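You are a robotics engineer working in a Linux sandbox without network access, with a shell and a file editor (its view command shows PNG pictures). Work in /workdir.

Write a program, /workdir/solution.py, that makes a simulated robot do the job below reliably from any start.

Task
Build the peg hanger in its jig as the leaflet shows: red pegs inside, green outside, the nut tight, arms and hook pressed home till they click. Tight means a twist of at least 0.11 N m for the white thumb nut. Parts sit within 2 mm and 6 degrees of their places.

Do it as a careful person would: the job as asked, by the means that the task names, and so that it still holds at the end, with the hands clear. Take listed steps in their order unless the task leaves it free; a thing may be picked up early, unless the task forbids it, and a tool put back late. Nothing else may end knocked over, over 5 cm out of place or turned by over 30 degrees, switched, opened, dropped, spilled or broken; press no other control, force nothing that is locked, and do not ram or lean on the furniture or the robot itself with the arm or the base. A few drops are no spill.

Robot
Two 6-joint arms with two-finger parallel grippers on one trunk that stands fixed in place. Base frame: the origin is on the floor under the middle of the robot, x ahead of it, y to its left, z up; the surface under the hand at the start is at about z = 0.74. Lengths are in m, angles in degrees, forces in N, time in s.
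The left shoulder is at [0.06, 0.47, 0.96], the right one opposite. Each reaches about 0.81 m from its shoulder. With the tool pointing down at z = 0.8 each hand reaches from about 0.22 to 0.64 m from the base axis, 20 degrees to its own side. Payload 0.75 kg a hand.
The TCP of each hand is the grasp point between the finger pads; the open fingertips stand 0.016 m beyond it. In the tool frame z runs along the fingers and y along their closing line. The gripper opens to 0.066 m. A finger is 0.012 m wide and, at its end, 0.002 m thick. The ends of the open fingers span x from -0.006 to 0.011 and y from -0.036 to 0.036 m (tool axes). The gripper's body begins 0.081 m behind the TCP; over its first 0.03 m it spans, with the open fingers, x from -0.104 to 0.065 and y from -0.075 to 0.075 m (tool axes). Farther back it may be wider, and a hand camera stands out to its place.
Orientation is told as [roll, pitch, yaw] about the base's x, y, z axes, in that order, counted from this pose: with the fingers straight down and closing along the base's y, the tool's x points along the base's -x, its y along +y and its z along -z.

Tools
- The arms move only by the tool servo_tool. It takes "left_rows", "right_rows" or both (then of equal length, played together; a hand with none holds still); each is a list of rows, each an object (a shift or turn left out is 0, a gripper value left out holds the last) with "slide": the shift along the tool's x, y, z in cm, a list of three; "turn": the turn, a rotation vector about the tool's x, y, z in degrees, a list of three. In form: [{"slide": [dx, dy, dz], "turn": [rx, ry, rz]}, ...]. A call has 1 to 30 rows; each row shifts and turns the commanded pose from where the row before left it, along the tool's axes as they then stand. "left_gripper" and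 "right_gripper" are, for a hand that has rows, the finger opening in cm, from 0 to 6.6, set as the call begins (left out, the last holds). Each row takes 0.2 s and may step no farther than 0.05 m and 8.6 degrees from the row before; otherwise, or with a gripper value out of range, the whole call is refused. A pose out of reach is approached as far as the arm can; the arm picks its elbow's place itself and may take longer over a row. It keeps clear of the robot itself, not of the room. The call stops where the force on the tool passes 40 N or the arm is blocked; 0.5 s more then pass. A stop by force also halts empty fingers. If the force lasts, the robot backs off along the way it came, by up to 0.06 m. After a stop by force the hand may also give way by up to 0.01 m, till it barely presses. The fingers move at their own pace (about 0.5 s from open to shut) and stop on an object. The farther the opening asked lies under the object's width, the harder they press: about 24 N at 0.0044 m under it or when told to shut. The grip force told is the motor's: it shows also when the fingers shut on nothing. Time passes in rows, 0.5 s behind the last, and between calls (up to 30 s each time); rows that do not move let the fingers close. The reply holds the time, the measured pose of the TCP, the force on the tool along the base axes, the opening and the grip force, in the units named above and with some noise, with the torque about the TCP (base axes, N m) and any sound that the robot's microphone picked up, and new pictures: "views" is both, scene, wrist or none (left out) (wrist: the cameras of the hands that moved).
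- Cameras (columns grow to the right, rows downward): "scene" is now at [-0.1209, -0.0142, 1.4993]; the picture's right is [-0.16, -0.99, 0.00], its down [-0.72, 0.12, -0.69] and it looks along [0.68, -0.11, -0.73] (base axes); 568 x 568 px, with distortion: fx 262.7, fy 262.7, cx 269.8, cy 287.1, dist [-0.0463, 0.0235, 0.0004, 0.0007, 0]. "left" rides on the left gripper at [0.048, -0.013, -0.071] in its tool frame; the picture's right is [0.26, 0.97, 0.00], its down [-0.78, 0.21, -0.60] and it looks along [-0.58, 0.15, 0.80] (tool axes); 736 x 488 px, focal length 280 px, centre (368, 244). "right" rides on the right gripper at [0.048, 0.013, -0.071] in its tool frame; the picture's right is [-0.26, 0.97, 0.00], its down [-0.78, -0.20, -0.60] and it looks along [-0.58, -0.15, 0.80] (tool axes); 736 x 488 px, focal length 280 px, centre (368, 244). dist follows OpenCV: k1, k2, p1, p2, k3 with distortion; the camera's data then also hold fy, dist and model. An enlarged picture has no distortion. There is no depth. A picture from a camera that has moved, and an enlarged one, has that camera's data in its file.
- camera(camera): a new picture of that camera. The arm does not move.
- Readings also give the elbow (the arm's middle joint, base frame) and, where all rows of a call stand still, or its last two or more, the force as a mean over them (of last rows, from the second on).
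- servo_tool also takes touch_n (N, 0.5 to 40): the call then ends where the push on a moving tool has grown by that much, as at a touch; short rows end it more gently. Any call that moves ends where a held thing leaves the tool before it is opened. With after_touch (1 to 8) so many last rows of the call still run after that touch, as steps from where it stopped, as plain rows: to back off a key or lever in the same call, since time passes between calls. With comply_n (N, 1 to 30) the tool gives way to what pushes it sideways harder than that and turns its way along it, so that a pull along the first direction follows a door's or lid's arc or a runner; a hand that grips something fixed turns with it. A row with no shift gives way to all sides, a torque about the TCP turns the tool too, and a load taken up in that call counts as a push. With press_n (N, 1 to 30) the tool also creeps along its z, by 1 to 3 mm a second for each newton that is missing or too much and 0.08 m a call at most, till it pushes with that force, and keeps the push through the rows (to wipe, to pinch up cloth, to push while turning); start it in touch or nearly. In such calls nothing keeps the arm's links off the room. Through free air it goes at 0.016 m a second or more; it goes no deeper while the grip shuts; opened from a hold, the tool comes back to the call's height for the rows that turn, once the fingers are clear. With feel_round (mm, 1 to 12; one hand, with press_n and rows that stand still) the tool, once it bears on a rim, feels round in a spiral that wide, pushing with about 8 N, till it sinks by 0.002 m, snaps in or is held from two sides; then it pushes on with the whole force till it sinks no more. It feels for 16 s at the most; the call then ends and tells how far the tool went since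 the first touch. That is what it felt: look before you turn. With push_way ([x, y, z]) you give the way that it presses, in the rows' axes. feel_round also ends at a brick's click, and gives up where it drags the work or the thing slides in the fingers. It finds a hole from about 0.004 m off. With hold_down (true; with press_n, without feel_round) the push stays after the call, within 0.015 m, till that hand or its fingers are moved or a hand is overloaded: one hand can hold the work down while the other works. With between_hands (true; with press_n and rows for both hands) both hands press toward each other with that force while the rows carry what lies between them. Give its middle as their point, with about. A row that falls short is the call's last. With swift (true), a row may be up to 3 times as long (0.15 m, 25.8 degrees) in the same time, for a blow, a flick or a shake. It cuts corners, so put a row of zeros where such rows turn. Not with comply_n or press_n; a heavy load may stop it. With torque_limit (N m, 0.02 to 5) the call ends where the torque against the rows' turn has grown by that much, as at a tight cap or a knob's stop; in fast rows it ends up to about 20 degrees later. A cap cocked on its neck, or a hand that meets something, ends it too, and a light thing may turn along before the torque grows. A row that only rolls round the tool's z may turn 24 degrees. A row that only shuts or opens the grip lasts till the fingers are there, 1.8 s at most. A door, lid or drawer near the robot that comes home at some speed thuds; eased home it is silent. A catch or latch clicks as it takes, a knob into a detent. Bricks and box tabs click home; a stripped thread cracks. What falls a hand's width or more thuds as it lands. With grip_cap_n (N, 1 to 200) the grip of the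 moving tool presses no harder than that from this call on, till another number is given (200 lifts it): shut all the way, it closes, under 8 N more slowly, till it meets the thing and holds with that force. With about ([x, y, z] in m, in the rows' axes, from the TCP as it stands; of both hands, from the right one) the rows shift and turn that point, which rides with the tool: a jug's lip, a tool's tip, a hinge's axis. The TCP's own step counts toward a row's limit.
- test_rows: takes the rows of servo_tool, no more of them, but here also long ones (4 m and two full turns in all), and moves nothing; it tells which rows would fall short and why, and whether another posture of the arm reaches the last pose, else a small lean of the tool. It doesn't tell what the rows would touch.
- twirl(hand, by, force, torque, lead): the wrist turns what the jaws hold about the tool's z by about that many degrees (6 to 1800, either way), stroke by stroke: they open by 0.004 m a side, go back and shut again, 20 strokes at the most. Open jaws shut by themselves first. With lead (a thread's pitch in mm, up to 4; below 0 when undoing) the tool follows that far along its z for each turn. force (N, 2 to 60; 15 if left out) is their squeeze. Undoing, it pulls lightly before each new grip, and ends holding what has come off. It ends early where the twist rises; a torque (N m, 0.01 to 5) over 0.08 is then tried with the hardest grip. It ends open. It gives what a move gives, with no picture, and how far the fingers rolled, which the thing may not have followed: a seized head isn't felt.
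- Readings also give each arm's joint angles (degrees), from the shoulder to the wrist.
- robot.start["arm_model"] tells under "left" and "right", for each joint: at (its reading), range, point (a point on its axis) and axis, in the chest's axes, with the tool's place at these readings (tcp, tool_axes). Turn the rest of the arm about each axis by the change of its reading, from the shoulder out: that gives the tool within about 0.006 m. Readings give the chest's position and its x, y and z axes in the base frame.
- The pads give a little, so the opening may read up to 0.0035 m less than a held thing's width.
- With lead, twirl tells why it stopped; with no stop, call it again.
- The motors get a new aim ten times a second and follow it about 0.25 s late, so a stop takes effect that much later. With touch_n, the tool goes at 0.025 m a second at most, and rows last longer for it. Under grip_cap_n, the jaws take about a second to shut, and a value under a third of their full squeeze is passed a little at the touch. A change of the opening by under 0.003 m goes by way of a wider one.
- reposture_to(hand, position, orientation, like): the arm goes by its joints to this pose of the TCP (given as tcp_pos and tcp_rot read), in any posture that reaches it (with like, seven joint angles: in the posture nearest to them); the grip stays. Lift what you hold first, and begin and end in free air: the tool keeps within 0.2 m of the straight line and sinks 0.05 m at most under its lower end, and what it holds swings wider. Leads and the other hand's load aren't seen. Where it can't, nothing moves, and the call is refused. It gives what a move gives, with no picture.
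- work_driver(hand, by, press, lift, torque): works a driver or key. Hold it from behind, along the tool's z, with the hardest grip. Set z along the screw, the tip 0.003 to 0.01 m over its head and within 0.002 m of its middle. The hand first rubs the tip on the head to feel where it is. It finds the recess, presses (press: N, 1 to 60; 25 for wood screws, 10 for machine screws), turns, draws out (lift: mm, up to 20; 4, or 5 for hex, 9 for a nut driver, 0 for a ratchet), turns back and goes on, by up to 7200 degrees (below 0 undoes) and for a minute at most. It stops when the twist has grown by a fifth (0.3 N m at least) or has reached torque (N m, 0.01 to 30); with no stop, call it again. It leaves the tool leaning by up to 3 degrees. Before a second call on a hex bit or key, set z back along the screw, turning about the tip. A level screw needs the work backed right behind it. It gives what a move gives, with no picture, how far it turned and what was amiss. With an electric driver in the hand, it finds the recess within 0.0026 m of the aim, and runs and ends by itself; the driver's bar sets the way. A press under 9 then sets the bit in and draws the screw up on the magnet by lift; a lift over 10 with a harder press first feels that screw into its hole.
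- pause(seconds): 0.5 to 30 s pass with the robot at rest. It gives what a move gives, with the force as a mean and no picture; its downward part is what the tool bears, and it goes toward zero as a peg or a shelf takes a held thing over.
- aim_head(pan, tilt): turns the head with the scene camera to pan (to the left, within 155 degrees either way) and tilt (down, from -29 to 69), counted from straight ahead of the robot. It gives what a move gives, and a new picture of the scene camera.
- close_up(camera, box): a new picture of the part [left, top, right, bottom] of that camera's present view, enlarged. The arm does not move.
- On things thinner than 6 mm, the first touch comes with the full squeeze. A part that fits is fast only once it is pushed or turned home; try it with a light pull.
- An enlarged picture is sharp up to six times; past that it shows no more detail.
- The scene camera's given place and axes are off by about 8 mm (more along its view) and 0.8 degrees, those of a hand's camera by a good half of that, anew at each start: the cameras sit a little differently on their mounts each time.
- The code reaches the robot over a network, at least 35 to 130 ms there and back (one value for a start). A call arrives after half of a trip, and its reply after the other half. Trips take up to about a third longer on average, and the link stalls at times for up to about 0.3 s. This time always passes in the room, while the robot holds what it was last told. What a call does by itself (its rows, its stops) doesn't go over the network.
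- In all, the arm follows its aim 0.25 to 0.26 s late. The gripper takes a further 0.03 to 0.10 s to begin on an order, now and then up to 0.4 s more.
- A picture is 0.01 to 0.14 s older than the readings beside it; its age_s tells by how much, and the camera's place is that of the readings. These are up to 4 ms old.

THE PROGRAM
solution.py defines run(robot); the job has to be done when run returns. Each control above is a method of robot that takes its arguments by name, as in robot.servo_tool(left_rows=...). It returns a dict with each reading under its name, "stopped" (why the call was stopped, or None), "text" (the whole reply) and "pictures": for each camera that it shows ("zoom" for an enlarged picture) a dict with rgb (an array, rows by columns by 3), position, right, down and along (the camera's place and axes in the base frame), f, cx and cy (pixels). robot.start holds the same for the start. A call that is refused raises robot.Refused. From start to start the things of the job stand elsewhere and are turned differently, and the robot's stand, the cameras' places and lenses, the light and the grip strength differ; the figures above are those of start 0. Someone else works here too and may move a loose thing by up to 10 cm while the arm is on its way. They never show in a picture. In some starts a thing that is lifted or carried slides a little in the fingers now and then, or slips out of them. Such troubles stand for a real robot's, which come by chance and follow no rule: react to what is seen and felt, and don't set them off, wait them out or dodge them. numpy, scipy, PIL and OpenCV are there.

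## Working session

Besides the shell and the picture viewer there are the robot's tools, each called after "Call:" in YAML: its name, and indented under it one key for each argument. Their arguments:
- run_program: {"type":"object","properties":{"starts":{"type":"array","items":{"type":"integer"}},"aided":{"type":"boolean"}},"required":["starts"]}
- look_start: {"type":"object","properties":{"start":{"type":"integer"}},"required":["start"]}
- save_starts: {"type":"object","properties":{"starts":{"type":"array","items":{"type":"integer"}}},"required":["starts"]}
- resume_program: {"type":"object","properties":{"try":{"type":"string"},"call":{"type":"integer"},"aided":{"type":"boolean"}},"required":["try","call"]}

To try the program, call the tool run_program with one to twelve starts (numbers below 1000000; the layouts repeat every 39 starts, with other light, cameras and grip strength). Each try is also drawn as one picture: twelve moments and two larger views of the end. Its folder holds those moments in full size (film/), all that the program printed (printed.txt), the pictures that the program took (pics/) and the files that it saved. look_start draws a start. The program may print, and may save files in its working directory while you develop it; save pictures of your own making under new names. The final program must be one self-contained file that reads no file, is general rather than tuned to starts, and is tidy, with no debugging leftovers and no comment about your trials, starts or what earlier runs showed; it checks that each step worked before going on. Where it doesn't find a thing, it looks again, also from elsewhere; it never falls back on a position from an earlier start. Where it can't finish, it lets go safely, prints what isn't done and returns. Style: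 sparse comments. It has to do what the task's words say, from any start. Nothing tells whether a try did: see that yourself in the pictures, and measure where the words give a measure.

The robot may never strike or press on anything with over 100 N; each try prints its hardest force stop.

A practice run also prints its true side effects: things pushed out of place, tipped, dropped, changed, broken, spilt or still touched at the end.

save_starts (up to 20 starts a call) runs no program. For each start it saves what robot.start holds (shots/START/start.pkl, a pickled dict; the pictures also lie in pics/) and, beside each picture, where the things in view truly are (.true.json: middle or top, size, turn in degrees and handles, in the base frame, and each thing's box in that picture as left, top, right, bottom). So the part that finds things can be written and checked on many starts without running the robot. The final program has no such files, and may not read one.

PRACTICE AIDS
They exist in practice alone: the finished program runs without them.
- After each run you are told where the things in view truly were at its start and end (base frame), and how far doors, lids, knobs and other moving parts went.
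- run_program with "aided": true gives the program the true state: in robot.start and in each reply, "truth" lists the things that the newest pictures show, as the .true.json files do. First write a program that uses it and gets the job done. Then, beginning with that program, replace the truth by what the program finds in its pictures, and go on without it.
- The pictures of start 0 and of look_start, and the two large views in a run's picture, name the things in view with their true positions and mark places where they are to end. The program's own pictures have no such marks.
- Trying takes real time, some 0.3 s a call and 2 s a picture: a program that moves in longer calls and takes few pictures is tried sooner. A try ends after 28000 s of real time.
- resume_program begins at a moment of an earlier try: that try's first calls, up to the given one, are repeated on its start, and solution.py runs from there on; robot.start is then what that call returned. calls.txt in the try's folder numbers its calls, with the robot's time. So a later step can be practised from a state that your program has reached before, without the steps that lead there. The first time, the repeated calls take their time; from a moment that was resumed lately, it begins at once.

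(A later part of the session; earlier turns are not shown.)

```bash
cd /workdir; cat dev/p7_job.py
```

```text
# ---------------------------------------------------------------- the job

SHOVE = spread([1.2, 1.2, 0], [0, 0, 0.4])
SLIDE = spread([0.4, 0.15, 0.4], [0.4, 1.2, 0.4])
ROUGH = spread([8, 8, 0.3], [0.05, 0.05, 5])
VIEWS = (30, 0, 0.7), (20, 25, 0.65), (20, -25, 0.6), (30, 0, 0.5)
ROUND = 1
PITCH = 2 * MM
THREAD = 11.5 * MM
STROKE = 280 * DEG
TWIST = 0.22


class Seat:
    """Where a part belongs on its base, how far above that it meets the rim, and after what turn it fits again."""

    def __init__(self, base, place, yaw, entry, period=360):
        self.base, self.local, self.entry = base, flat(np.array(place) * MM, yaw * DEG), entry * MM
        self.period, self.drop = period, self.entry + 0.015

    @property
    def world(self):
        return self.base.world @ self.local

    @property
    def goals(self):
        return self.world @ TURNS[::max(self.period // 15, 1)]

    def height(self, part):
        return carry(inv(self.world) @ part.world, part.kind.tip)[2] - part.kind.tip[2]

    def offset(self, part):
        return norm(carry(inv(self.world) @ part.world, part.kind.tip)[:2])

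    def has(self, part):
        T = inv(self.world) @ part.world
        return (norm(T[:2, 3]) < 0.003 and abs(T[2, 3]) < 0.002 + THREAD * (part.kind is NUTS)
                and max(slant(T[:3, 2]), abs(wrap(heading(T[:3, 0]), self.period * DEG))) < 6 * DEG)

    def tool(self, hand, height):
        """The tool pose that has the held part at that height over its place."""
        return self.base.world @ raised(self.local, height) @ inv(hand.held.local)


class Job(Bench):
    def __init__(self, robot):
        super().__init__(robot)
        self.board = Body('board', BOARD, WOOD, self.table, flat(Z * 0.009), spread(0, 0))
        self.rack = Body('rack', RACK, WOOD, self.table, flat(Z * 0.075), spread(0, 0))
        self.jig = Body('jig', JIG, WOOD, self.table, flat(Z * 0.091), spread(0, 0))
        self.holders = self.board, self.rack, self.jig
        self.hub = Body('hub', HUB, PURPLE, self.jig, np.eye(4), spread(0.1, 0.1))
        self.arms = [Part('arm', ARMS, WHITE, self.board, (-16, y, 12)) for y in (90, 30, -30, -90)]
        self.disc = Part('cover disc', DISCS, PURPLE, self.board, (-80, 80, 0))
        self.nut = Part('thumb nut', NUTS, WHITE, self.board, (-80, 0, 0))
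        self.hook = Part('hook', HOOKS, PURPLE, self.board, (-80, -80, 0), -90)
        self.reds = [Part('red peg', PEGS, RED, self.rack, (-50, y, 0)) for y in (75, 25, -25, -75)]
        self.greens = [Part('green peg', PEGS, GREEN, self.rack, (30, y, 0)) for y in (75, 25, -25, -75)]
        self.parts = [self.disc, *self.arms, self.nut, self.hook, *self.reds, *self.greens]
        self.todo = [*self.arms, self.disc, self.nut, *self.reds, *self.greens, self.hook]

    def seat_for(self, part, exact=True):
        yaws = (0, 90, -90, 180)
        if part.kind is ARMS:
            yaw = yaws[self.arms.index(part)]
            return Seat(self.hub, rot(Z * yaw * DEG) @ X * 20, yaw, 12)
        if part.kind is PEGS:
            k, x = (self.reds.index(part), 52) if part.colour == RED else (self.greens.index(part), 104)
            return Seat(self.arms[k], (x, 0, 9), -yaws[k], 58, 180 if exact else ROUND)
        return {DISCS: Seat(self.hub, (0, 0, 9), 0, 39, ROUND), NUTS: Seat(self.hub, (0, 0, 20), 0, 28, ROUND),
                HOOKS: Seat(self.hub, (0, 0, 36), -90, 12)}[part.kind]

    # ------------------------------------------------------------ finding

    def forget(self, *bodies):
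        self.things = [b for b in self.things if b not in bodies]

    def riders(self, holder):
        unseen = holder not in self.things
        return [b for b in (self.hub, *self.parts) if b.base is holder and (unseen or b in self.things)]

    def confirm(self, hand, holder):
        fits = [seen(fit) for fit in self.look(hand, self.riders(holder), holder=holder) if fit is not None]
        return bool(fits) and np.mean(fits) > 0.5

    def orient(self, hand, yaw):
        """Tries the jig at all turns within 45 degrees of `yaw`, and keeps the one that fits best."""
        parts, place, options = self.riders(self.jig), self.jig.local[:3, 3], []
        pic = self.snap(hand, np.vstack([b.points for b in parts]), 0.03)
        for turn in np.arange(-42, 43, 12) * DEG:
            self.jig.put(self.table, flat(place, yaw + turn), ROUGH)
            sighting = Sighting(pic, self.eye(hand), self.jig, self.visible(hand), parts)
            options.append((sighting.fit or 0, self.jig.local))
        self.jig.put(self.table, max(options, key=lambda option: option[0])[1], ROUGH)
        track(pic, self.eye(hand), self.jig, self.visible(hand), parts)

    def discover(self, holder):
        """Finds a holder anywhere on the table by the parts that ride on it."""
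        parts, last = self.riders(holder), holder.local
        for hand, tiles in self.outlooks():
            self.forget(holder, *parts)
            places = self.locate(holder, parts, hand, tiles)
            self.things += [holder, *parts]
            for place in places:
                holder.put(self.table, flat((*place[:2, 3], last[2, 3]), heading(place[:3, 0])), ROUGH)
                if holder is self.jig:
                    self.orient(hand, heading(last[:3, 0]))
                if self.confirm(hand, holder):
                    return True
            holder.put(self.table, last, SHOVE)
        return False

    def survey(self):
        for hand in self.hands:
            hand.move(raised(hand.tool.world, max(0, 1.03 - hand.tool.place[2])))
            self.park(hand)
            if not (self.calibrate(hand) or self.calibrate(hand)):
                raise Trouble(f'the {hand.name} camera does not show its fingers')
        self.snap(None)
        for holder in self.holders:
            if not self.discover(holder):
                raise Trouble(f'the {holder.name} is not to be seen')
            self.park(*self.hands)
        for holder in self.holders:
            hand = self.nearest(holder.place)
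            self.view(hand, holder.place, 0.27)
            if holder is self.jig:
                self.orient(hand, 0)
            self.confirm(hand, holder)
        self.park(*self.hands)

    def review(self):
        """Follows the holders that are no longer where they were."""
        for holder in self.holders:
            self.park(*self.hands)
            if (holder is self.jig or len(self.riders(holder)) > 1) and not self.confirm(None, holder):
                self.discover(holder)
        self.park(*self.hands)

    def approach(self, point, lean=0):
        hand = self.nearest(point)
        self.make_way(hand, point)
        self.view(hand, point, 0.3, lean)
        return hand

    def vouch(self, part):
        """Whether both the head's and a hand's camera bear out where the part is thought to be."""
        first = self.look(None, [part])[0]
        if first is not None and first < 0.45:
            return False
        hand = self.approach(part.middle, 20)
        second = self.look(hand, [part])[0] or 0
        self.park(hand)
        return second > 0.6 and second + (first or 0.6) > 1.3

    def find(self, part):
        for hand in self.hands:
            if norm((hand.tool.place - part.place)[:2]) < 0.3:
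                self.park(hand)
        if part in self.things:
            part.origin = part.parent, part.local, part.rise
            if (self.look(None, [part])[0] or 0) > 0.6:
                return
        seat, last = self.seat_for(part), part.place
        self.forget(part)
        self.review()
        self.things.append(part)
        guesses = [(*part.origin, spread(1.5, 2))]
        for height, cov in ((THREAD * (part is self.nut), spread(1.5, [2, 2, 10])), (seat.entry - 0.003, spread(3, 10))):
            guesses.append((seat.base, raised(seat.local, height), seat.entry + 0.01, cov))
        for parent, local, part.rise, cov in guesses:
            part.put(parent, local, cov)
            if self.vouch(part):
                return
        self.hunt(part, last)

    def hunt(self, part, point):
        part.rise = 0.025
        self.forget(part)
        for eye, tiles in self.outlooks(point):
            for _, pic in tiles:
                fit, T = self.spot(part, pic, eye)
                if fit < 0.6:
                    continue
                middle = carry(T, part.mesh.middle)
                hand = self.approach(middle)
                fit, T = self.spot(part, self.snap(hand, middle[None], part.mesh.radius + 0.04), hand)
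                if fit > 0.7 or seen(fit) and norm(carry(T, part.mesh.middle) - middle) < 0.015:
                    part.put(self.table, inv(self.table.world) @ T, spread([4, 4, 1], [3, 3, 8]))
                    self.things.append(part)
                    self.look(hand, [part])
                    self.park(*self.hands)
                    self.look(None, [part])
                    return
                self.park(hand)
        raise Trouble(f'the {part.name} is not to be seen')

    # ------------------------------------------------------------ carrying

    def seize(self, part, hand, hold, pinch, away):
        """Closes in on the part by sight, from the way that `away` leads, and grips it."""
        wide = min(pinch.width + 14, OPEN)
        for distance in (0.02, 0):
            if not seen(self.look(hand, [part])[0]):
                if self.other(hand).held is not part:
                    self.forget(part)
                raise Mishap(f'the {part.name} is not where it was')
            hand.move(away(part.world @ hold, distance), grip=wide, pace=0.008 + distance, rest=1)
        hand.settle(part.world @ hold, Z * 0.012, across=1.5, up=1.2)
        hand.grip(0, 3, grip_cap_n=200)
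        part.base.doubt(SHOVE)
        if abs(hand.width - pinch.width) > 4.5:
            hand.grip(wide)
            raise Mishap(f'the {part.name} is not in the fingers')
        T = inv(hand.tool.world) @ part.world
        axis = T[:3, 2]
        line = T[:3, :3] @ hold[:3, 1] if pinch.lines else unit(np.cross(axis, np.cross(Y, axis)))
        R = between(line, Y) @ T[:3, :3]
        part.put(hand.tool, pose(carry(T, pinch.centre) * [1, 0, 1] - R @ pinch.centre, R),
                 spread([1, 0.4, 1], [1.5, 3, 1.5]) + rolling(axis, 0 if pinch.lines else 3))
        part.pinch, hand.held = pinch, part

    def pick(self, part, way):
        hand = way.hand
        self.make_way(hand, part.place)
        self.travel(hand, raised(part.world @ way.hold, 0.05), OPEN)
        self.seize(part, hand, way.hold, way.pinch, raised)
        hand.move(raised(hand.tool.world, part.rise), pace=0.012, rest=1)
        self.regard(hand)

    def regard(self, hand):
        """Sees how the held part sits in the fingers."""
        hand.held.doubt(SLIDE)
        return seen(self.look(hand, [hand.held])[0])

    def hand_over(self, part, way):
        giver, taker = way.hand, self.other(way.hand)
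        self.park(giver)
        self.travel(taker, backed(way.goal @ way.take, 0.06), OPEN)
        self.travel(giver, backed(way.goal @ inv(part.local), 0.06))
        self.regard(giver)
        giver.move(way.goal @ inv(part.local), pace=0.015, rest=2)
        self.regard(giver)
        try:
            self.seize(part, taker, way.take, part.kind.pinch, backed)
            giver.held = None
            giver.grip(way.pinch.width + 14, 3)
        finally:
            for hand in sorted(self.hands, key=lambda hand: bool(hand.held)):
                hand.move(backed(hand.tool.world, 0.06), pace=0.012, free=False, rest=1)
        self.park(giver, taker)
        self.regard(taker)

    def lay(self, hand, goal):
        part = hand.held
        self.make_way(hand, goal[:3, 3])
        self.travel(hand, raised(goal, 0.025) @ inv(part.local))
        self.regard(hand)
        tool = goal @ inv(part.local)
        lowest = carry(tool, gripper_points(round(hand.width))[0])[:, 2].min()
        tool = raised(tool, max(0, self.table.place[2] - lowest))
        hand.move(raised(tool, 0.005), pace=0.012, rest=1)
        hand.settle(raised(tool, 0.004), part.local[:3, 3], across=4, up=2)
        hand.move(raised(tool, -0.002), pace=0.004, free=False, rest=1)
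        lying = pose(np.r_[part.place[:2], goal[2, 3]], goal[:3, :3])
        self.release(hand, self.table, inv(self.table.world) @ lying, spread([3, 3, 0.3], [0.4, 0.4, 4]), 0.025)
        self.park(hand)

    def release(self, hand, parent, local, cov, rise):
        part, hand.held = hand.held, None
        part.put(parent, local, cov)
        part.rise = rise
        hand.grip(part.pinch.width + 10, 3)
        hand.move(raised(hand.tool.world, 0.09 if part.kind is HOOKS else 0.05), pace=0.015)

    def set_down(self, hand):
        """Lays the held part on the table: on one of its rests if it can, else as it hangs."""
        part = hand.held
        hanging = pose(turn=tool_turn(0, 0, 0) @ part.local[:3, :3])
        hanging = raised(hanging, 0.004 - carry(hanging, part.mesh.points)[:, 2].min())
        for rest in (*part.kind.rests, hanging):
            goals = [goal for group in self.free_spots(part, rest) for goal in group]
            goal = self.best_goal(hand, np.reshape(goals, (-1, 4, 4)), 0.025).goal
            if goal is not None:
                return self.lay(hand, goal)
        raise Trouble(f'there is no room to lay the {part.name} down')

    def onward(self, part, seat):
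        """A function that gives the cheapest way to the seat from a place where the part might lie."""
        if part.upright:
            return lambda start, careful: self.best_carry(part, start, part.rise, seat.goals, seat.drop, None, careful)
        passes = self.passes(part, seat.goals, seat.drop)
        return lambda start, careful: self.best_pass(part, start, passes, careful)

    def suits(self, hand, seat, limit):
        """Whether the hand can fit the part as it sits in the fingers; turns the seat the way that it can."""
        way = self.best_goal(hand, seat.goals, seat.drop)
        if way.cost > limit or hand.held.pinch is not hand.held.kind.pinch:
            return False
        seat.local = inv(seat.base.world) @ way.goal
        return True

    def fetch(self, part, seat):
        """Gets the part into a hand that can fit it, by way of the table or the other hand if need be."""
        for attempt in range(6):
            for hand in self.hands:
                if hand.held is part and self.suits(hand, seat, min(45 + 10 * attempt, 75)):
                    return hand
                if hand.held:
                    self.set_down(hand)
            for other in self.todo[1:]:
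                if other.parent is self.table:
                    self.find(other)
            self.find(part)
            if part.kind not in (ARMS, HOOKS) and seat.has(part):
                return None
            onward = self.onward(part, seat)
            way = onward(part.world, True)
            relay = self.best_relay(part, onward) if way.cost > (25 if part.upright else 45) else Carry()
            if relay.cost < way.cost:
                self.pick(part, relay)
                self.lay(relay.hand, relay.goal)
            elif way.hand:
                self.pick(part, way)
                if isinstance(way, Pass):
                    self.hand_over(part, way)
            else:
                raise Mishap(f'there is no way to grip the {part.name}')
        raise Mishap(f'the {part.name} cannot be brought to its place')

    def withdraw(self):
        """After a mishap: lifts the hands clear, and looks at what they hold."""
        for hand in self.hands:
            part = hand.held
            if part and hand.emptied:
                hand.held = None
                part.put(self.table, inv(self.table.world) @ part.world, LYING)
                self.forget(part)
            if hand.tool.place[2] < self.table.place[2] + 0.21:
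                hand.move(raised(hand.tool.world, 0.075), pace=0.012, free=False)
        self.review()
        for hand in self.hands:
            if hand.held and not self.regard(hand):
                self.set_down(hand)

    # ------------------------------------------------------------ fitting

    def observe(self, part, seat, hand):
        """Both hands' cameras on what lies round the seat, and on the part; tells how well each saw the part."""
        mouth = carry(seat.world, part.kind.tip + Z * seat.entry)
        near = [b for b in self.riders(self.jig)
                if b is not part and b.mesh.distance(carry(inv(b.world), [mouth])) < 0.03]
        points = np.vstack([part.points, mouth + 0.03 * np.vstack([np.eye(3), -np.eye(3)])])
        fits = np.array([[fit or 0 for fit in self.look(eye, [*near, part], points)]
                         for eye in (hand, self.other(hand))])
        if not seen(fits[:, :-1].max(initial=0)):
            raise Mishap(f'the place for the {part.name} is not where it was')
        return fits[:, -1]

    def poised(self, hand, seat, height):
        """The tool pose with the held part that far above the rim."""
        if self.best_goal(hand, seat.world[None], seat.drop).cost > 120:
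            raise Mishap(f'the {hand.held.name} has slid in the fingers')
        return seat.tool(hand, seat.entry + height)

    def enter(self, hand, seat):
        """Brings the held part's leading end into its seat, while the other hand's camera watches."""
        part, place, self.sounds = hand.held, seat.world[:3, 3], ''
        self.make_way(hand, place)
        self.travel(hand, seat.tool(hand, seat.entry + 0.018))
        for lean, swing, enough in VIEWS:
            self.view(self.other(hand), place, 0.33, lean, swing)
            part.doubt(SLIDE)
            own, watched = self.observe(part, seat, hand)
            if watched >= enough:
                break
        if not seen(watched) and own < 0.75:
            raise Mishap(f'the {part.name} is not to be seen in the fingers')
        for attempt in range(8):
            hand.move(self.poised(hand, seat, 0.005), pace=0.005, free=not attempt, rest=1)
            part.doubt(spread(0.3, 0.8))
            if not seen(self.observe(part, seat, hand).max()):
                break
            tip = carry(part.local, part.kind.tip)
            hand.settle(self.poised(hand, seat, 0.004), tip, across=1.4 if part.kind is PEGS else 1.0, up=1.8)
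            if self.sink(hand, seat, tip):
                return
        raise Mishap(f'the {part.name} does not go in')

    def sink(self, hand, seat, tip):
        part, below = hand.held, seat.tool(hand, seat.entry - 0.005)
        hand.move(below, pace=0.002, free=False, rest=1)
        for _ in range(5):
            if 'snap' in self.sounds and part.kind in (ARMS, HOOKS):
                return True
            if seat.height(part) < seat.entry - 0.0025:
                part.doubt(spread(0.3, 0.8))
                return (seen(self.observe(part, seat, hand).max())
                        and seat.height(part) < seat.entry - 0.0015 and seat.offset(part) < 0.0035)
            hand.trim(np.r_[1.5 * hand.miss(below, tip)[:2], -0.001, 0, 0, 0], tip)
        return False

    def click(self, hand, seat):
        part = hand.held
        for force in (3, 8, 14, 20):
            hand.push(seat.tool(hand, 0), force=force)
            if 'snap' in self.sounds:
                part.fast = True
                break
        hand.push(seat.tool(hand, seat.height(part)), force=0)
        if not part.fast:
            raise Mishap(f'the {part.name} does not click')

    def lower(self, hand, seat, stop):
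        part = hand.held
        for height in np.linspace(seat.entry - 0.003, stop, int((seat.entry - stop) / 0.012) + 2)[1:]:
            hand.move(seat.tool(hand, height), pace=0.004, free=False, rest=1)
            if seat.height(part) > height + 0.009:
                raise Mishap(f'the {part.name} sticks')

    def fit(self, part, attempt):
        seat = self.seat_for(part, attempt < 4)
        hand = None if part.fast else self.fetch(part, seat)
        if hand:
            self.enter(hand, seat)
            if part.kind in (ARMS, HOOKS):
                self.click(hand, seat)
            else:
                self.lower(hand, seat, {DISCS: -0.001, NUTS: THREAD - 0.002, PEGS: 0.002}[part.kind])
            cov = spread([0.5, 0.5, 1], [1.5, 1.5, 3] if part.kind is PEGS else 0.6)
            self.release(hand, seat.base, raised(seat.local, THREAD * (part is self.nut)), cov, seat.entry + 0.01)
            self.jig.doubt(SHOVE)
            if not (seen(self.observe(part, seat, hand).max()) and seat.has(part)):
                raise Mishap(f'the {part.name} is not seated')
            self.park(hand)

    # ------------------------------------------------------------ the nut

    def spindle(self, hand, roll):
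        """The tool pose with the pads on the nut and the last joint at `roll`, leaning no more than reach demands."""
        pads = np.array([0.003, 0, 0.016])
        pads = inv(pose(pads, between(Z, pads - hand.joints.wrist)))
        place = carry(self.nut.world, Z * 0.004)
        out = unit((place - hand.joints.shoulder) * [1, 1, 0])
        for lean in np.arange(0, 12, 0.25) * DEG:
            axis = pose(place, between(-Z, out * np.tan(lean) - self.hub.world[:3, 2]) @ tool_turn(0, 0, 0))
            q, spare = hand.joints.guess(axis @ pads)
            if spare > 0.017:
                break
        return axis @ flat((0, 0, 0), roll - q[5] + hand.joints.offsets[5]) @ pads

    def tighten(self, nut, _):
        def twist(reply):
            return -np.array(reply[hand.name + '_ft_torque']) @ hand.tool.world[:3, 2]

        hand, seat = self.nearest(nut.place), self.seat_for(nut)
        start, wide, idle, near = -STROKE / 2, NUTS.pinch.width + 14, [], False
        self.make_way(hand, nut.place)
        self.travel(hand, raised(self.spindle(hand, start), 0.035), wide)
        self.view(self.other(hand), nut.place, 0.33, 30)
        self.observe(nut, seat, hand)
        for _ in range(20):
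            rolls = np.linspace(hand.joints.q[5], start, 5)[1:]
            hand.move(*[self.spindle(hand, roll) for roll in rolls], pace=0.01, rest=2)
            self.jig.doubt(SHOVE * 0.3)
            nut.doubt(spread([0.1, 0.1, 0.8], 0))
            if not seen(self.observe(nut, seat, hand).max()):
                raise Mishap('the thumb nut is out of sight')
            turn = min((seat.height(nut) - 0.0005) / PITCH * 2 * np.pi, STROKE)
            hand.settle(self.spindle(hand, start), Z * 0.014, across=1.5, up=1.5)
            if turn > 40 * DEG and not (near and seat.height(nut) < 0.003):
                hand.grip(0, 3, grip_cap_n=12)
                path = [raised(self.spindle(hand, start + t), -PITCH * t / (2 * np.pi)) for t in np.linspace(0, turn, 5)]
                reply = hand.push(*path, force=2, pace=0.01, rest=0, torque_limit=0.1)
                near = bool(reply['stopped'])
                idle += [] if near else [twist(reply)]
                nut.correct(np.r_[-Z * PITCH * (hand.joints.q[5] - start) / (2 * np.pi), 0, 0, 0])
            else:
                hand.grip(0, 3, grip_cap_n=200)
                roll, last, near = start, 0, False
                while roll < STROKE / 2 and norm(hand.miss(self.spindle(hand, roll), Z * 0.014)[:2]) < 0.0045:
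                    roll += (8 if last < 0.06 else 4) * DEG
                    now = twist(hand.push(self.spindle(hand, roll), force=1, rest=0)) - np.median(idle or 0.1)
                    if now > TWIST and last > 0.7 * TWIST:
                        nut.fast = self.disc.fast = True
                        hand.grip(wide, 2)
                        hand.move(raised(hand.tool.world, 0.05), pace=0.015)
                        return self.park(hand)
                    last = now
            hand.push(self.spindle(hand, hand.joints.q[5]), force=0, rest=0)
            hand.grip(wide, 2)
        raise Mishap('the thumb nut does not get tight')

    # ------------------------------------------------------------ the leaflet's steps

    def set_aside(self, part, _):
        """Takes a part off the board, where it stands in the gripper's way."""
        for hand in self.hands:
            if hand.held:
                self.set_down(hand)
        self.find(part)
        if self.room_for(part.points, [(BOARD, self.board.world)]).min() < 0.02:
            way = self.best_relay(part, self.onward(part, self.seat_for(part)), -0.15)
            if way.hand:
                self.pick(part, way)
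                self.lay(way.hand, way.goal)

    def persist(self, step, part):
        for attempt in range(10):
            try:
                if attempt:
                    self.withdraw()
                return step(part, attempt)
            except Mishap as mishap:
                print(f'Trying again: {mishap}.')
        raise Trouble(f'the {part.name} fails again and again')

    def inspect(self):
        """The parts which no camera shows in their places."""
        amiss = list(self.parts)
        for hand in (None, *self.hands):
            self.park(*self.hands)
            if hand and amiss:
                self.view(hand, self.hub.place, 0.38, 25)
            if amiss:
                self.confirm(hand, self.jig)
                amiss = [part for part, fit in zip(amiss, self.look(hand, amiss))
                         if not (seen(fit) and self.seat_for(part, False).has(part))]
        self.park(*self.hands)
        return amiss

    def build(self):
        if not self.things[1:]:
            self.survey()
            self.persist(self.set_aside, self.hook)
        for _ in range(2):
            while self.todo:
                part = self.todo[0]
                self.persist(self.fit, part)
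                if part is self.nut and not part.fast:
                    self.persist(self.tighten, part)
                self.todo.remove(part)
            self.todo = self.inspect()
            if not self.todo:
                return
        raise Trouble('not every part is to be seen in its place')

    def let_go(self):
        for hand in self.hands:
            with suppress(Trouble, Mishap):
                if hand.held and not hand.emptied:
                    hand.move(raised(hand.tool.world, 0.05), pace=0.012, free=False)
                    self.set_down(hand)
            with suppress(Mishap):
                hand.held = None
                hand.grip(hand.width + 12)
                self.park(hand)


def run(robot):
    job = Job(robot)
    try:
        job.build()
        print('The peg hanger is built.')
    except (Trouble, Mishap) as trouble:
        job.let_go()
        print(f'Stopped: {trouble}. Not done: {", ".join(part.name for part in job.todo)}.')
```

```bash
cd /workdir; cat dev/p5_hand.py
```

```text
# ---------------------------------------------------------------- the hands

OPEN = 66
SAG = np.array([0, 0.05, 0.02, 0.1, 0.0, 0])
LAG = np.array([0.3, 0.7, 0.45, 0.1, 0.15, 0.45]) * DEG
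STIFFNESS = np.array([90, 235, 225, 50, 95, 50])
STILL = {'slide': [0, 0, 0], 'turn': [0, 0, 0]}


class Trouble(Exception):
    """The job cannot go on."""


class Mishap(Exception):
    """A step went wrong and can be tried again."""


def tool_turn(roll, pitch, yaw):
    return Rotation.from_euler('xyz', [roll, pitch, yaw], degrees=True).as_matrix() @ np.diag([-1.0, 1.0, -1.0])


def rows_between(A, B, pace):
    turn, shift = rotvec(A[:3, :3].T @ B[:3, :3]), B[:3, 3] - A[:3, 3]
    n = int(max(norm(shift) / pace, norm(turn) / (8 * DEG))) + 1
    return [{'slide': (shift @ A[:3, :3] @ rot(turn * i / n) * 100 / n).tolist(), 'turn': (turn / n / DEG).tolist()}
            for i in range(n)]


@lru_cache(maxsize=99)
def gripper_points(width):
    """Points on the gripper, and the room that each should have."""
    points = np.vstack([fingers(width).skin, PALM.dotted(0.014)])
    return points, np.minimum(0.001 + 0.09 * (0.016 - points[:, 2]), 0.01)


class Hand:
    """Moves the true tool, allowing for the offsets, sag and friction of its joints."""

    def __init__(self, name, start, belief, call):
        self.name, self.call = name, call
        self.joints = Joints(belief, start['arm_model'][name], start['chest position'])
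        self.tool = Body('fingers', None, BLACK, self.joints, np.eye(4), spread(1, 0.3))
        self.palm = Body('palm', PALM, BLACK, self.tool, np.eye(4), spread(0, 0))
        self.read(start)
        self.mount = inv(self.reading) @ Picture(start['pictures'][name]).told
        self.camera = Frame(belief, self.tool, self.mount, spread(7, 0.5))
        self.aim = self.joints.q + self.sag(self.joints.q)
        self.held = None

    def read(self, reply):
        self.width = reply[self.name + '_width'] / MM
        self.force = np.array(reply.get(self.name + '_mean force', reply[self.name + '_ft_force']))
        self.tool.mesh = fingers(round(self.width, 1))
        self.sense(pose(reply[self.name + '_tcp_pos'], tool_turn(*reply[self.name + '_tcp_rot'])))

    def sense(self, reading):
        self.reading, q = reading, self.joints.inverse(reading)
        keep = np.exp(-0.003 - norm((q - self.joints.q) * [4, 4, 3, 2, 2, 1]))
        self.tool.correct((keep - 1) * gap(self.tool.local, np.eye(4)))
        self.tool.doubt((1 - keep ** 2) * spread(0.8, 0.25), keep)
        self.joints.q = q
        self.joints.correct(0)

    @property
    def emptied(self):
        return self.width < 0.4 * self.held.pinch.width

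    def sag(self, q):
        T, J = self.joints.forward(q)
        return SAG * (J[2] + np.cross(J[3:].T, -0.1 * T[:3, 2])[:, 2])

    def angles(self, T):
        """The readings at which the tool is truly at T."""
        return self.joints.inverse(self.joints.within_reach(T @ inv(self.tool.local), 0.002)) - self.joints.offsets

    def strain(self, T):
        """How awkward tool poses are for the arm; infinite beyond its limits."""
        q, spare = self.joints.guess(T)
        read = q - self.joints.offsets
        margin = np.minimum(read - self.joints.limits[:, 0], self.joints.limits[:, 1] - read) / DEG
        short = np.stack([(0.034 - spare) / 0.009, (7 - margin[..., 1]) / 1.6, (28 - margin[..., 5]) / 7,
                          (abs(q[..., 3]) / DEG - 40) / 12, (30 - q[..., 4] / DEG) / 5], -1)
        lean = np.arccos(np.clip(-T[..., 2, 2], -1, 1)) / (25 * DEG)
        return np.where(short.max(-1) < 3.2, (np.maximum(short, 0) ** 2).sum(-1) + lean ** 2, np.inf)

    def toil(self, T, height):
        return np.maximum(self.strain(T), self.strain(raised(T, height)))

    def send(self, aims, grip=None, pace=0.04, rest=0, **options):
        rows, T = [], self.joints.forward(self.aim)[0]
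        for aim in aims:
            self.aim = np.clip(aim, self.joints.limits[:, 0] + 0.01, self.joints.limits[:, 1] - 0.01)
            self.aim[2] = max(self.aim[2], self.joints.zero[2] + 7 * DEG)
            T, last = self.joints.forward(self.aim)[0], T
            rows += rows_between(last, T, pace)
        rows += [STILL] * rest
        if grip is not None:
            options[self.name + '_gripper'] = float(np.clip(grip, 0, OPEN)) / 10
        for i in range(0, len(rows), 30):
            reply = self.call('servo_tool', **{self.name + '_rows': rows[i:i + 30]}, **options)
            if reply['stopped'] or 'out of reach' in reply['text']:
                self.aim = self.joints.q + self.sag(self.joints.q)
            if self.held and self.emptied:
                raise Mishap(f'the {self.held.name} slipped out')
            if reply['stopped']:
                break
        return reply

    def move(self, *poses, free=True, **options):
        """Along straight lines through the poses. In free air the outcome also shows where the aim stands."""
        start = self.joints.q
        path = [self.angles(T) for T in poses]
        ways = np.tanh(np.diff([start, *path], axis=0) / (0.5 * DEG))
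        reply = self.send([q + self.sag(q) + LAG * way for q, way in zip([start, *path], [ways[0], *ways])], **options)
        if free and abs(self.joints.q - path[-1]).max() > 8 * DEG:
            raise Mishap(f'the {self.name} arm did not follow')
        if free:
            rest = self.joints.q + self.sag(self.joints.q)
            lag = self.aim - rest
            lag += 0.6 * ways[-1] ** 4 * (LAG * ways[-1] - lag)
            self.aim = rest + np.clip(lag, -2 * LAG - 0.3 * DEG, 2 * LAG + 0.3 * DEG)
        return reply

    def miss(self, goal, point):
        """The step to the goal, about a point that rides with the tool."""
        return gap(goal @ pose(point), self.tool.world @ pose(point))

    def trim(self, step, point):
        """A small step, made mostly by the joints that stick least."""
        J = lever(-carry(self.tool.world, point)) @ self.joints.basis()
        weights = 1 / np.r_[[0.4 * MM] * 3, [1.0 * DEG] * 3] ** 2
        shy = 1 / (np.array([0.2, 0.2, 1.5, 4, 4, 4]) * DEG) ** 2
        turn = np.linalg.solve(J.T * weights @ J + np.diag(shy), J.T * weights @ step)
        return self.send([self.aim + turn * [1.3, 1.3, 1.1, 0.9, 0.8, 1.2]])

    def settle(self, goal, point=np.zeros(3), across=1.0, up=1.5, turn=2.0, tries=7):
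        for _ in range(tries):
            step = self.miss(goal, point)
            if norm(step[:2]) < across * MM and abs(step[2]) < up * MM and norm(step[3:]) < turn * DEG:
                return True
            if norm(step[:3]) > 6 * MM or norm(step[3:]) > 3 * DEG:
                self.move(goal)
            else:
                self.trim(step, point)
        return False

    def push(self, *poses, force, pace=0.004, rest=2, **options):
        """Aims so far beyond the poses that the soft joints press the fingertips down with that force."""
        aims = []
        for q in map(self.angles, poses):
            T, J = self.joints.forward(q + self.joints.offsets)
            torques = -force * (lever(-0.012 * T[:3, 2]) @ J)[2]
            aims.append(q + self.sag(q) + torques / STIFFNESS + LAG * np.tanh(torques / 1.5))
        return self.send(aims, pace=pace, rest=rest, **options)

    def grip(self, width, rest=2, **options):
        return self.send([], grip=width, rest=rest, **options)
```

```bash
cd /workdir; cat dev/view.py; cat dev/dbg.py; ls runs/020_start18 | head -30; awk '$1>=465 && $1<=500' runs/020_start18/trace.txt | cut -c1-220 | head -120
```

```text
# view.py RUN cols scale n n n ...   (n: call number in trace.txt; 'c' suffix = class view, 'r' = raw)
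import sys,os
for f in ('p1_geom','p2_vision','p3_things','tools'): exec(open('/workdir/dev/%s.py'%f).read())
def files(run):
    LOG,SC,start=pickle.load(open(run+'/log.pkl','rb')); F=sorted((f for f in glob.glob(run+'/pics/*.png') if not os.path.basename(f).startswith('000')),key=lambda f:int(os.path.basename(f).split('_')[0]))
    k=0; out={}; F=F[len(F)-sum(bool(e['reply'].get('pictures')) for e in LOG):]
    for i,e in enumerate(LOG):
        if e['reply'].get('pictures'):
            if k<len(F): out[i+1]=F[k]
            k+=1
    assert k==len(F),(k,len(F))
    return LOG,SC,start,out
def rundir(a): return a if os.path.isdir(a) else sorted(glob.glob('/workdir/runs/*%s_start%s'%tuple(a.split('/'))))[-1]
if __name__=='__main__':
    LOG,SC,start,F=files(rundir(sys.argv[1])); ims=[]; scale=float(sys.argv[3])
    for a in sys.argv[4:]:
        n=max(k for k in F if k<=int(a.rstrip('cr'))); sc=SC.get(n); p=load_pic(F[n],sc and sc[2])
        if a[-1]=='c': im=classview(p)
        elif a[-1]=='r' or not sc: im=p.raw
        else:
            scene=[(globals()[m] if isinstance(m,str) else fingers(m[1] or 66),T,c) for _,m,T,c in sc[0]]
            im=overlay(p,scene,range(len(sc[1])),spacing=2.5 if scale>=1 else 1.2)
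        im=cv2.resize(im,None,fx=scale,fy=scale,interpolation=cv2.INTER_AREA); cv2.putText(im,a,(4,14),0,0.5,(255,255,0),1); ims.append(im)
    save(ims,int(sys.argv[2]))


# ======== dev only
import pickle, time, os
np.set_printoptions(precision=1, suppress=True, linewidth=220)
LOG, OUT, T0 = [], open('trace.txt', 'w'), time.time()
def say(*a):
    _print('%4d' % len(LOG), *a, file=OUT); OUT.flush()
def show6(d): return '%s mm %s deg' % (d[:3] / MM, d[3:] / DEG)
class Logged:
    def __init__(s, robot): s.r = robot; s.start = robot.start; s.Refused = getattr(robot, 'Refused', Exception)
    def __getattr__(s, name):
        def f(**kw):
            t = time.time(); r = getattr(s.r, name)(**kw)
            LOG.append(dict(name=name, kw=kw, wall=time.time() - t, reply={k: (v if k != 'pictures' else {c: {a: b for a, b in p.items() if a != 'rgb'} for c, p in v.items()}) for k, v in r.items()}))
            odd = [k + ': ' + str(v) for k, v in r.items() if k not in s.start and 'mean force' not in k and 'allow a turn' not in k and k != 'truth']
            if name not in ('camera', 'close_up') and (odd or r['stopped']): say('   !!', name, odd, r['stopped'])
            return r
        return f
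_track = track
def track(pic, camera, body, bodies, riders=(), slacks=()):
    TRIED.clear(); before, G = body.belief.relative(body, camera)
    TRACKS.append(dict(n=len(LOG), wood=pic.wood, cov=G @ body.belief.cov @ G.T, body=item(body, camera), riders=[item(b, camera) for b in riders], others=[item(b, camera) for b in bodies if b is not body and b not in riders]))
    fit = _track(pic, camera, body, bodies, riders, slacks)
    T, G = body.belief.relative(body, camera)
    say('   see', pic.source, body.name, None if fit is None else round(fit, 2), show6(gap(T, before)), ('TRIED ' + str(TRIED)) if len(TRIED) > 1 else '')
    TRACKS[-1].update(fit=fit, after=T)
    if not hasattr(pic, 'seen'): pic.seen = []
    pic.seen.append((body, fit)); PENDING[:] = [pic, camera, list(bodies), len(LOG)]
    draw()
    return fit
PENDING, TRACKS, TRIED = [], [], []
_solve = Sighting.solve
def solve(s, *a):
    f = _solve(s, *a); TRIED.append(f and round(float(f), 2)); return f
Sighting.solve = solve
_spot = Bench.spot
def spot(s, part, pic, hand):
    TRIED.clear(); t = time.time(); fit, T = _spot(s, part, pic, hand)
    say('SPOT', part.name, hand and hand.name, round(fit, 2), *(() if T is None else (carry(T, part.mesh.middle) / MM, 'up', T[2, :3] * 10)), TRIED, round(time.time() - t, 1)); return fit, T
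Bench.spot = spot
_print = print
def print(*a):
    if a and 'file' not in str(a): say('PRINT', *a)
    _print(len(LOG), *a)
def item(b, camera): return b.name, MESHES.get(id(b.mesh)) or ('fingers', WIDTHS.get(id(b.mesh))), inv(camera.world) @ b.world, b.colour
def draw():
    pic, camera, bodies, n = PENDING
    bodies = [b for b, _ in pic.seen] + [b for b in bodies if all(b is not c for c, _ in pic.seen)]
    pic.scene = [(b.mesh, inv(camera.world) @ b.world, b.colour) for b in bodies]; SCENES[n] = ([(b.name, b.mesh is b.mesh and (MESHES.get(id(b.mesh)) or ('fingers', WIDTHS.get(id(b.mesh)))), T, c) for b, (m, T, c) in zip(bodies, pic.scene)], [f for _, f in pic.seen], pic.wood)
SCENES, WIDTHS = {}, {}
MESHES = {id(v): k for k, v in list(globals().items()) if isinstance(v, Mesh)}
_fingers = fingers
def fingers(w):
    m = _fingers(w); WIDTHS[id(m)] = w; return m
_snap = Bench.snap
def snap(s, hand, *a):
    p = _snap(s, hand, *a); p.source = hand.name if hand else 'scene'; return p
Bench.snap = snap
def wrap_hand(name):
    f = getattr(Hand, name)
    def g(s, *a, **k):
        q0 = s.joints.q; r = f(s, *a, **k)
        if name == 'send': LOG[-1].update(hand=s.name, aim=s.aim.copy(), q=s.joints.q.copy(), q0=q0, sag=s.sag(s.joints.q)); return r
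        d = gap(s.tool.world, a[-1]) if name in ('move', 'push') else -s.miss(a[0], a[1] if len(a) > 1 else np.zeros(3)) if name == 'settle' else None
        say(s.name, name, r if name == 'settle' else '', 'at', s.tool.place / MM, '' if d is None else 'err ' + show6(d), 'w %.1f' % s.width, 'F', s.force, 'Tz %.2f' % (np.array(LOG[-1]['reply'].get(s.name + '_ft_torque', Z * 0)) @ s.tool.world[:3, 2]), ('asked ' + str(a[0][:3] / MM)) if name == 'trim' else '')
        return r
    setattr(Hand, name, g)
for n_ in ('send', 'move', 'settle', 'push', 'grip', 'trim'): wrap_hand(n_)
def truth(job):
    for b in job.things:
        W = b.world; say('  est', b.name, carry(W, b.mesh.middle) / MM, 'yaw %.1f tilt %.1f' % (heading(W[:3, 0]) / DEG, slant(W[:3, 2]) / DEG))
    for h in job.hands: say('  ', h.name, 'offsets', h.joints.offsets / DEG, 'mount', show6(gap(h.camera.local, h.mount)))
def run(robot):
    r = Logged(robot); job = restore(r) if CKPT else Job(r)
    try: main(job)
    except (Trouble, Mishap) as trouble:
        print('Stopped', trouble); job.let_go()
    except Exception:
        import traceback; say(traceback.format_exc()); print(traceback.format_exc().splitlines()[-1])
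    finally:
        truth(job); say('wall', time.time() - T0, 'cpu', time.process_time())
        pickle.dump((LOG, SCENES, {k: v for k, v in robot.start.items()}), open('log.pkl', 'wb')); pickle.dump(TRACKS, open('tracks.pkl', 'wb'))

def tell(name, plan, part):
    cost, hand, hold, pinch, goal = plan[:5]
    say('PLAN', name, type(plan).__name__, round(cost, 1), hand and hand.name, *(() if hand is None else ('at', part.place / MM, 'w', pinch.width, 'pick lean %.0f yaw %.0f' % (slant(-(part.world @ hold)[:3, 2]) / DEG, heading(-(part.world @ hold)[:3, 0]) / DEG), 'goal', goal[:3, 3] / MM, 'yaw %.0f' % (heading(goal[:3, 0]) / DEG), 'lean %.0f' % (slant(-(goal @ hold)[:3, 2]) / DEG))))
def dump(j, name):
    F = j.belief.frames; ix = lambda f: None if f is None else F.index(f)
    pickle.dump(dict(start=j.robot.start, frames=[(ix(f.parent), f.local, {k: v for k, v in vars(f).items() if isinstance(v, (int, float, bool, str))}) for f in F], pinches=[(p.kind.pinch, *p.kind.spares).index(p.pinch) for p in j.parts], origins=[(ix(p.origin[0]), *p.origin[1:]) for p in j.parts], cov=j.belief.cov, things=[ix(t) for t in j.things], wood=j.wood, todo=[ix(t) for t in j.todo],
                     hands=[(h.aim, ix(h.held), h.joints.q, h.joints.offsets) for h in j.hands]), open(name + '.ckpt', 'wb'))
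    say('CKPT', name)
def restore(r):
    s = pickle.load(open(CKPT, 'rb')); now = r.start; r.start = s['start']; j = Job(r); F = j.belief.frames; at = lambda i: None if i is None else F[i]
    for f, (p, local, extra) in zip(F, s['frames']): f.parent, f.local = at(p), local; vars(f).update(extra)
    j.belief.cov, j.things, j.wood = s['cov'], [F[i] for i in s['things']], s['wood']
    j.todo = [F[i] for i in s['todo']]
    for p, k in zip(j.parts, s.get('pinches', [])): p.pinch = (p.kind.pinch, *p.kind.spares)[k]
    for p, o in zip(j.parts, s.get('origins', [])): p.origin = (F[o[0]], *o[1:])
    for h, (aim, held, q, offsets) in zip(j.hands, s['hands']):
        h.aim, h.held, h.joints.q, h.joints.offsets = aim, at(held), q, offsets; h.joints.correct(0)
        if 'left_width' in now: h.read(now)
    return j
CKPT = None
_height = Seat.height
def height(s, part):
    h = _height(s, part); T = inv(s.world) @ part.world
    say('REL', part.name, 'tip', (carry(T, part.kind.tip) - part.kind.tip) / MM, 'turn', rotvec(T) / DEG); return h
Seat.height = height
def announce(cls, name):
    f = getattr(cls, name)
    def g(s, *a, **k):
        if name in ('fit', 'withdraw', 'tighten', 'inspect'): dump(s, 'c%04d' % len(LOG))
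        say('>>', name.upper(), *[getattr(x, 'name', '') for x in a])
        r = f(s, *a, **k)
        return r
    setattr(cls, name, g)
for n_ in ('fit', 'pick', 'lay', 'enter', 'click', 'lower', 'tighten', 'find', 'hunt', 'review', 'withdraw', 'set_down', 'discover', 'hand_over', 'vouch', 'inspect', 'seize'): announce(Job, n_)
_pick = Job.pick
def pick(s, part, way):
    tell(part.name, way, part); return _pick(s, part, way)
Job.pick = pick
c0063.ckpt
c0113.ckpt
c0169.ckpt
c0222.ckpt
c0289.ckpt
c0346.ckpt
c0397.ckpt
c0496.ckpt
c0507.ckpt
c0548.ckpt
c0563.ckpt
c0576.ckpt
c0598.ckpt
c0629.ckpt
c0662.ckpt
c0667.ckpt
c0681.ckpt
c0746.ckpt
c0750.ckpt
c0815.ckpt
c0819.ckpt
c0832.ckpt
c0837.ckpt
c0844.ckpt
c0849.ckpt
c0856.ckpt
calls.txt
film
film.png
log.pkl
 465 right trim  at [ 552.8 -153.3  880. ]  w 41.4 F [2.2 2.1 1.8] Tz 0.04 asked [-0.7  0.2 -2.9]
 466 right trim  at [ 552.5 -153.3  879.2]  w 41.4 F [0.7 1.6 0.6] Tz -0.07 asked [-0.2  0.1 -2. ]
 466 right settle True at [ 552.5 -153.3  879.2] err [-0.1 -0.1  1.2] mm [ 0.  -0.1  0.1] deg w 41.4 F [0.7 1.6 0.6] Tz -0.07 
 467 right grip  at [ 550.4 -154.2  874.5]  w 27.7 F [-2.4 -1.4  0.5] Tz 0.01 
 469 right push  at [ 553.6 -158.2  874.8] err [-1.  -1.9 -1.6] mm [-0.7  0.3  0.3] deg w 26.6 F [-2.8 -2.  -0.6] Tz -0.09 
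 470 right push  at [ 553.6 -157.2  880.6] err [-1.  -0.9  4.2] mm [-0.4  0.2 -0.1] deg w 26.6 F [-10.7  -6.8  -3.3] Tz -0.02 
 471 right grip  at [ 555.7 -156.   882.5]  w 41.8 F [-4.8 -3.4 -0.7] Tz -0.02 
 473 right move  at [ 551.4 -153.6  877.6] err [-1.3 -0.4  1.2] mm [-0.2  0.3  0.3] deg w 41.8 F [ 1.2  0.9 -1.1] Tz 0.02 
 474    see right hub 0.9 [0.5 0.3 0.3] mm [ 0.1  0.3 -0.4] deg 
 474    see right cover disc 0.98 [-0.5  0.2 -0.5] mm [-0.1 -0.   0.1] deg 
 474    see right thumb nut 0.88 [ 0.1 -0.3  0.3] mm [ 0.1  0.  -0.1] deg 
 475    see left hub 0.89 [-0.4  0.   0.3] mm [-0.   0.1  0. ] deg 
 475    see left cover disc 1.0 [ 0.4 -0.1 -0.2] mm [ 0.  -0.1  0. ] deg 
 475    see left thumb nut 1.0 [-0.2  0.3 -0.2] mm [0.1 0.  0. ] deg 
 475 REL thumb nut tip [-0.1 -0.3  4.3] turn [ 1.2  0.2 60.2]
 475 right settle True at [ 551.7 -153.1  877.4] err [-0.8  0.3  1. ] mm [-0.1  0.3  0.1] deg w 41.8 F [ 1.2  0.9 -1.1] Tz 0.00 
 476 right grip  at [ 552.4 -154.3  881.2]  w 27.7 F [-1.4 -1.2 -0.2] Tz 0.01 
 478 right push  at [ 554.1 -155.8  876.8] err [-0.3  0.7  1.9] mm [-0.2 -0.2  0.8] deg w 26.6 F [-5.8 -3.9 -1.5] Tz -0.13 
 479 right push  at [ 554.2 -155.7  876.7] err [-0.2  0.8  1.8] mm [-0.1 -0.2 -0.1] deg w 26.6 F [ 3.7  2.5 -1. ] Tz 0.01 
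 480 right grip  at [ 554.2 -155.5  876.9]  w 41.4 F [ 1.9  1.7 -1. ] Tz 0.02 
 482 right move  at [ 552.2 -152.5  882. ] err [-0.3  0.9  7.1] mm [-0.  -0.3  0.1] deg w 41.4 F [-4.8 -3.1 -1.2] Tz 0.02 
 483    see right hub 0.99 [ 0.4 -0.1  0.1] mm [ 0.1 -0.3  0.5] deg 
 483    see right cover disc 1.0 [-0.3  0.2 -0.4] mm [-0.1 -0.   0.1] deg 
 483    see right thumb nut 0.88 [-0.1 -0.1  0.1] mm [ 0.   0.1 -0. ] deg 
 484    see left hub 0.89 [-0.6  0.1  0.4] mm [ 0.  -0.1  0. ] deg 
 484    see left cover disc 0.98 [ 0.3 -0.1 -0.3] mm [-0.  -0.1  0.1] deg 
 484    see left thumb nut 1.0 [-0.1  0.2 -0. ] mm [ 0.1 -0.  -0. ] deg 
 484 REL thumb nut tip [-0.1 -0.2  2.8] turn [ 1.2  0.2 60.2]
 485 right move  at [ 553.9 -152.2  878.4] err [1.3 1.3 3.5] mm [ 0.1 -0.7  0.3] deg w 41.4 F [ 2.1  1.3 -0.1] Tz 0.00 
 486 right trim  at [ 552.1 -153.3  878.4]  w 41.4 F [-1.1 -1.5  0.8] Tz -0.09 asked [-1.5 -1.3 -3.5]
 487 right trim  at [ 551.8 -153.4  873.7]  w 41.4 F [3.8 2.3 0.8] Tz -0.08 asked [ 0.4 -0.2 -3.5]
 487 right settle True at [ 551.8 -153.4  873.7] err [-0.7  0.  -1.2] mm [-0.2 -0.3  0.1] deg w 41.4 F [3.8 2.3 0.8] Tz -0.08 
 488 right grip  at [ 551.1 -154.3  870.2]  w 27.7 F [3.2 2.3 0.7] Tz -0.08 
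 490 right push  at [ 553.2 -159.   874.1] err [-1.2 -2.5  0.8] mm [-0.6  0.2  0.4] deg w 26.6 F [-8.1 -6.5 -1.9] Tz -0.08 
 491 right push  at [ 555.8 -155.4  882.4] err [1.3 1.1 9. ] mm [ 0.3 -0.6 -0. ] deg w 26.6 F [-0.7 -0.5 -0.4] Tz -0.00 
 492 right grip  at [ 556.4 -154.6  881.1]  w 41.8 F [5.8 3.9 2.3] Tz 0.00 
 494 right move  at [ 553.5 -150.9  886.7] err [ 0.8  2.5 13.3] mm [ 0.4 -0.8  0.5] deg w 41.4 F [-4.3 -3.  -0.1] Tz 0.08 
 495    see right hub 0.14 [0. 0. 0.] mm [0. 0. 0.] deg TRIED [0.14, 0.15, 0.25]
 495    see right cover disc 0.36 [0. 0. 0.] mm [0. 0. 0.] deg TRIED [0.36, 0.39, 0.4]
 495    see right thumb nut 0.18 [0. 0. 0.] mm [0. 0. 0.] deg TRIED [0.18, 0.51, 0.22]
 496    see left hub 0.05 [0. 0. 0.] mm [0. 0. 0.] deg TRIED [0.05, 0.3, 0.37]
 496    see left cover disc 0.18 [0. 0. 0.] mm [0. 0. 0.] deg TRIED [0.18, 0.17, 0.56]
 496    see left thumb nut 0.25 [0. 0. 0.] mm [0. 0. 0.] deg TRIED [0.25, 0.32, 0.25]
 496 PRINT Trying again: the place for the thumb nut is not where it was.
 496 CKPT c0496
 496 >> WITHDRAW
 497 right move  at [ 548.4 -153.5  970.8] err [-5.2 -3.3  9.1] mm [ 0.6 -1.2 -0.1] deg w 41.4 F [-6.  -5.2 -0.5] Tz -0.02 
 497 >> REVIEW
 498 left move  at [ 341.5  497.9 1010.9] err [ 1.5 -0.4  0.9] mm [-0.2  0.3  0.1] deg w 66.1 F [3.8 0.5 1. ] Tz 0.05 
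 499 right move  at [ 339.1 -495.5 1011.6] err [-0.9  2.6  1.6] mm [ 0.4 -1.5 -0.4] deg w 41.4 F [3.5 0.1 1.1] Tz -0.05 
 500    see scene rack 0.97 [-0.  0. -0.] mm [-0.  0.  0.] deg 
 500    see scene red peg 0.83 [ 0.  0. -0.] mm [0.1 1.  0.9] deg 
 500    see scene red peg 1.0 [ 0.  0. -0.] mm [-0.   0.2  0.1] deg 
 500    see scene red peg 0.93 [ 0.   0.  -0.1] mm [-0.   0.3  0.2] deg 
 500    see scene red peg 0.96 [0.  0.  0.1] mm [0.1 0.6 0.6] deg 
 500    see scene green peg 0.93 [ 0. -0. -0.] mm [0.  0.  0.1] deg 
 500    see scene green peg 0.98 [ 0.  0. -0.] mm [-0.   0.1  0.2] deg 
 500    see scene green peg 0.97 [ 0.   0.  -0.1] mm [-0.   0.4  0.4] deg 
 500    see scene green peg 0.98 [ 0.  0. -0.] mm [-0.   0.2  0.3] deg 
```

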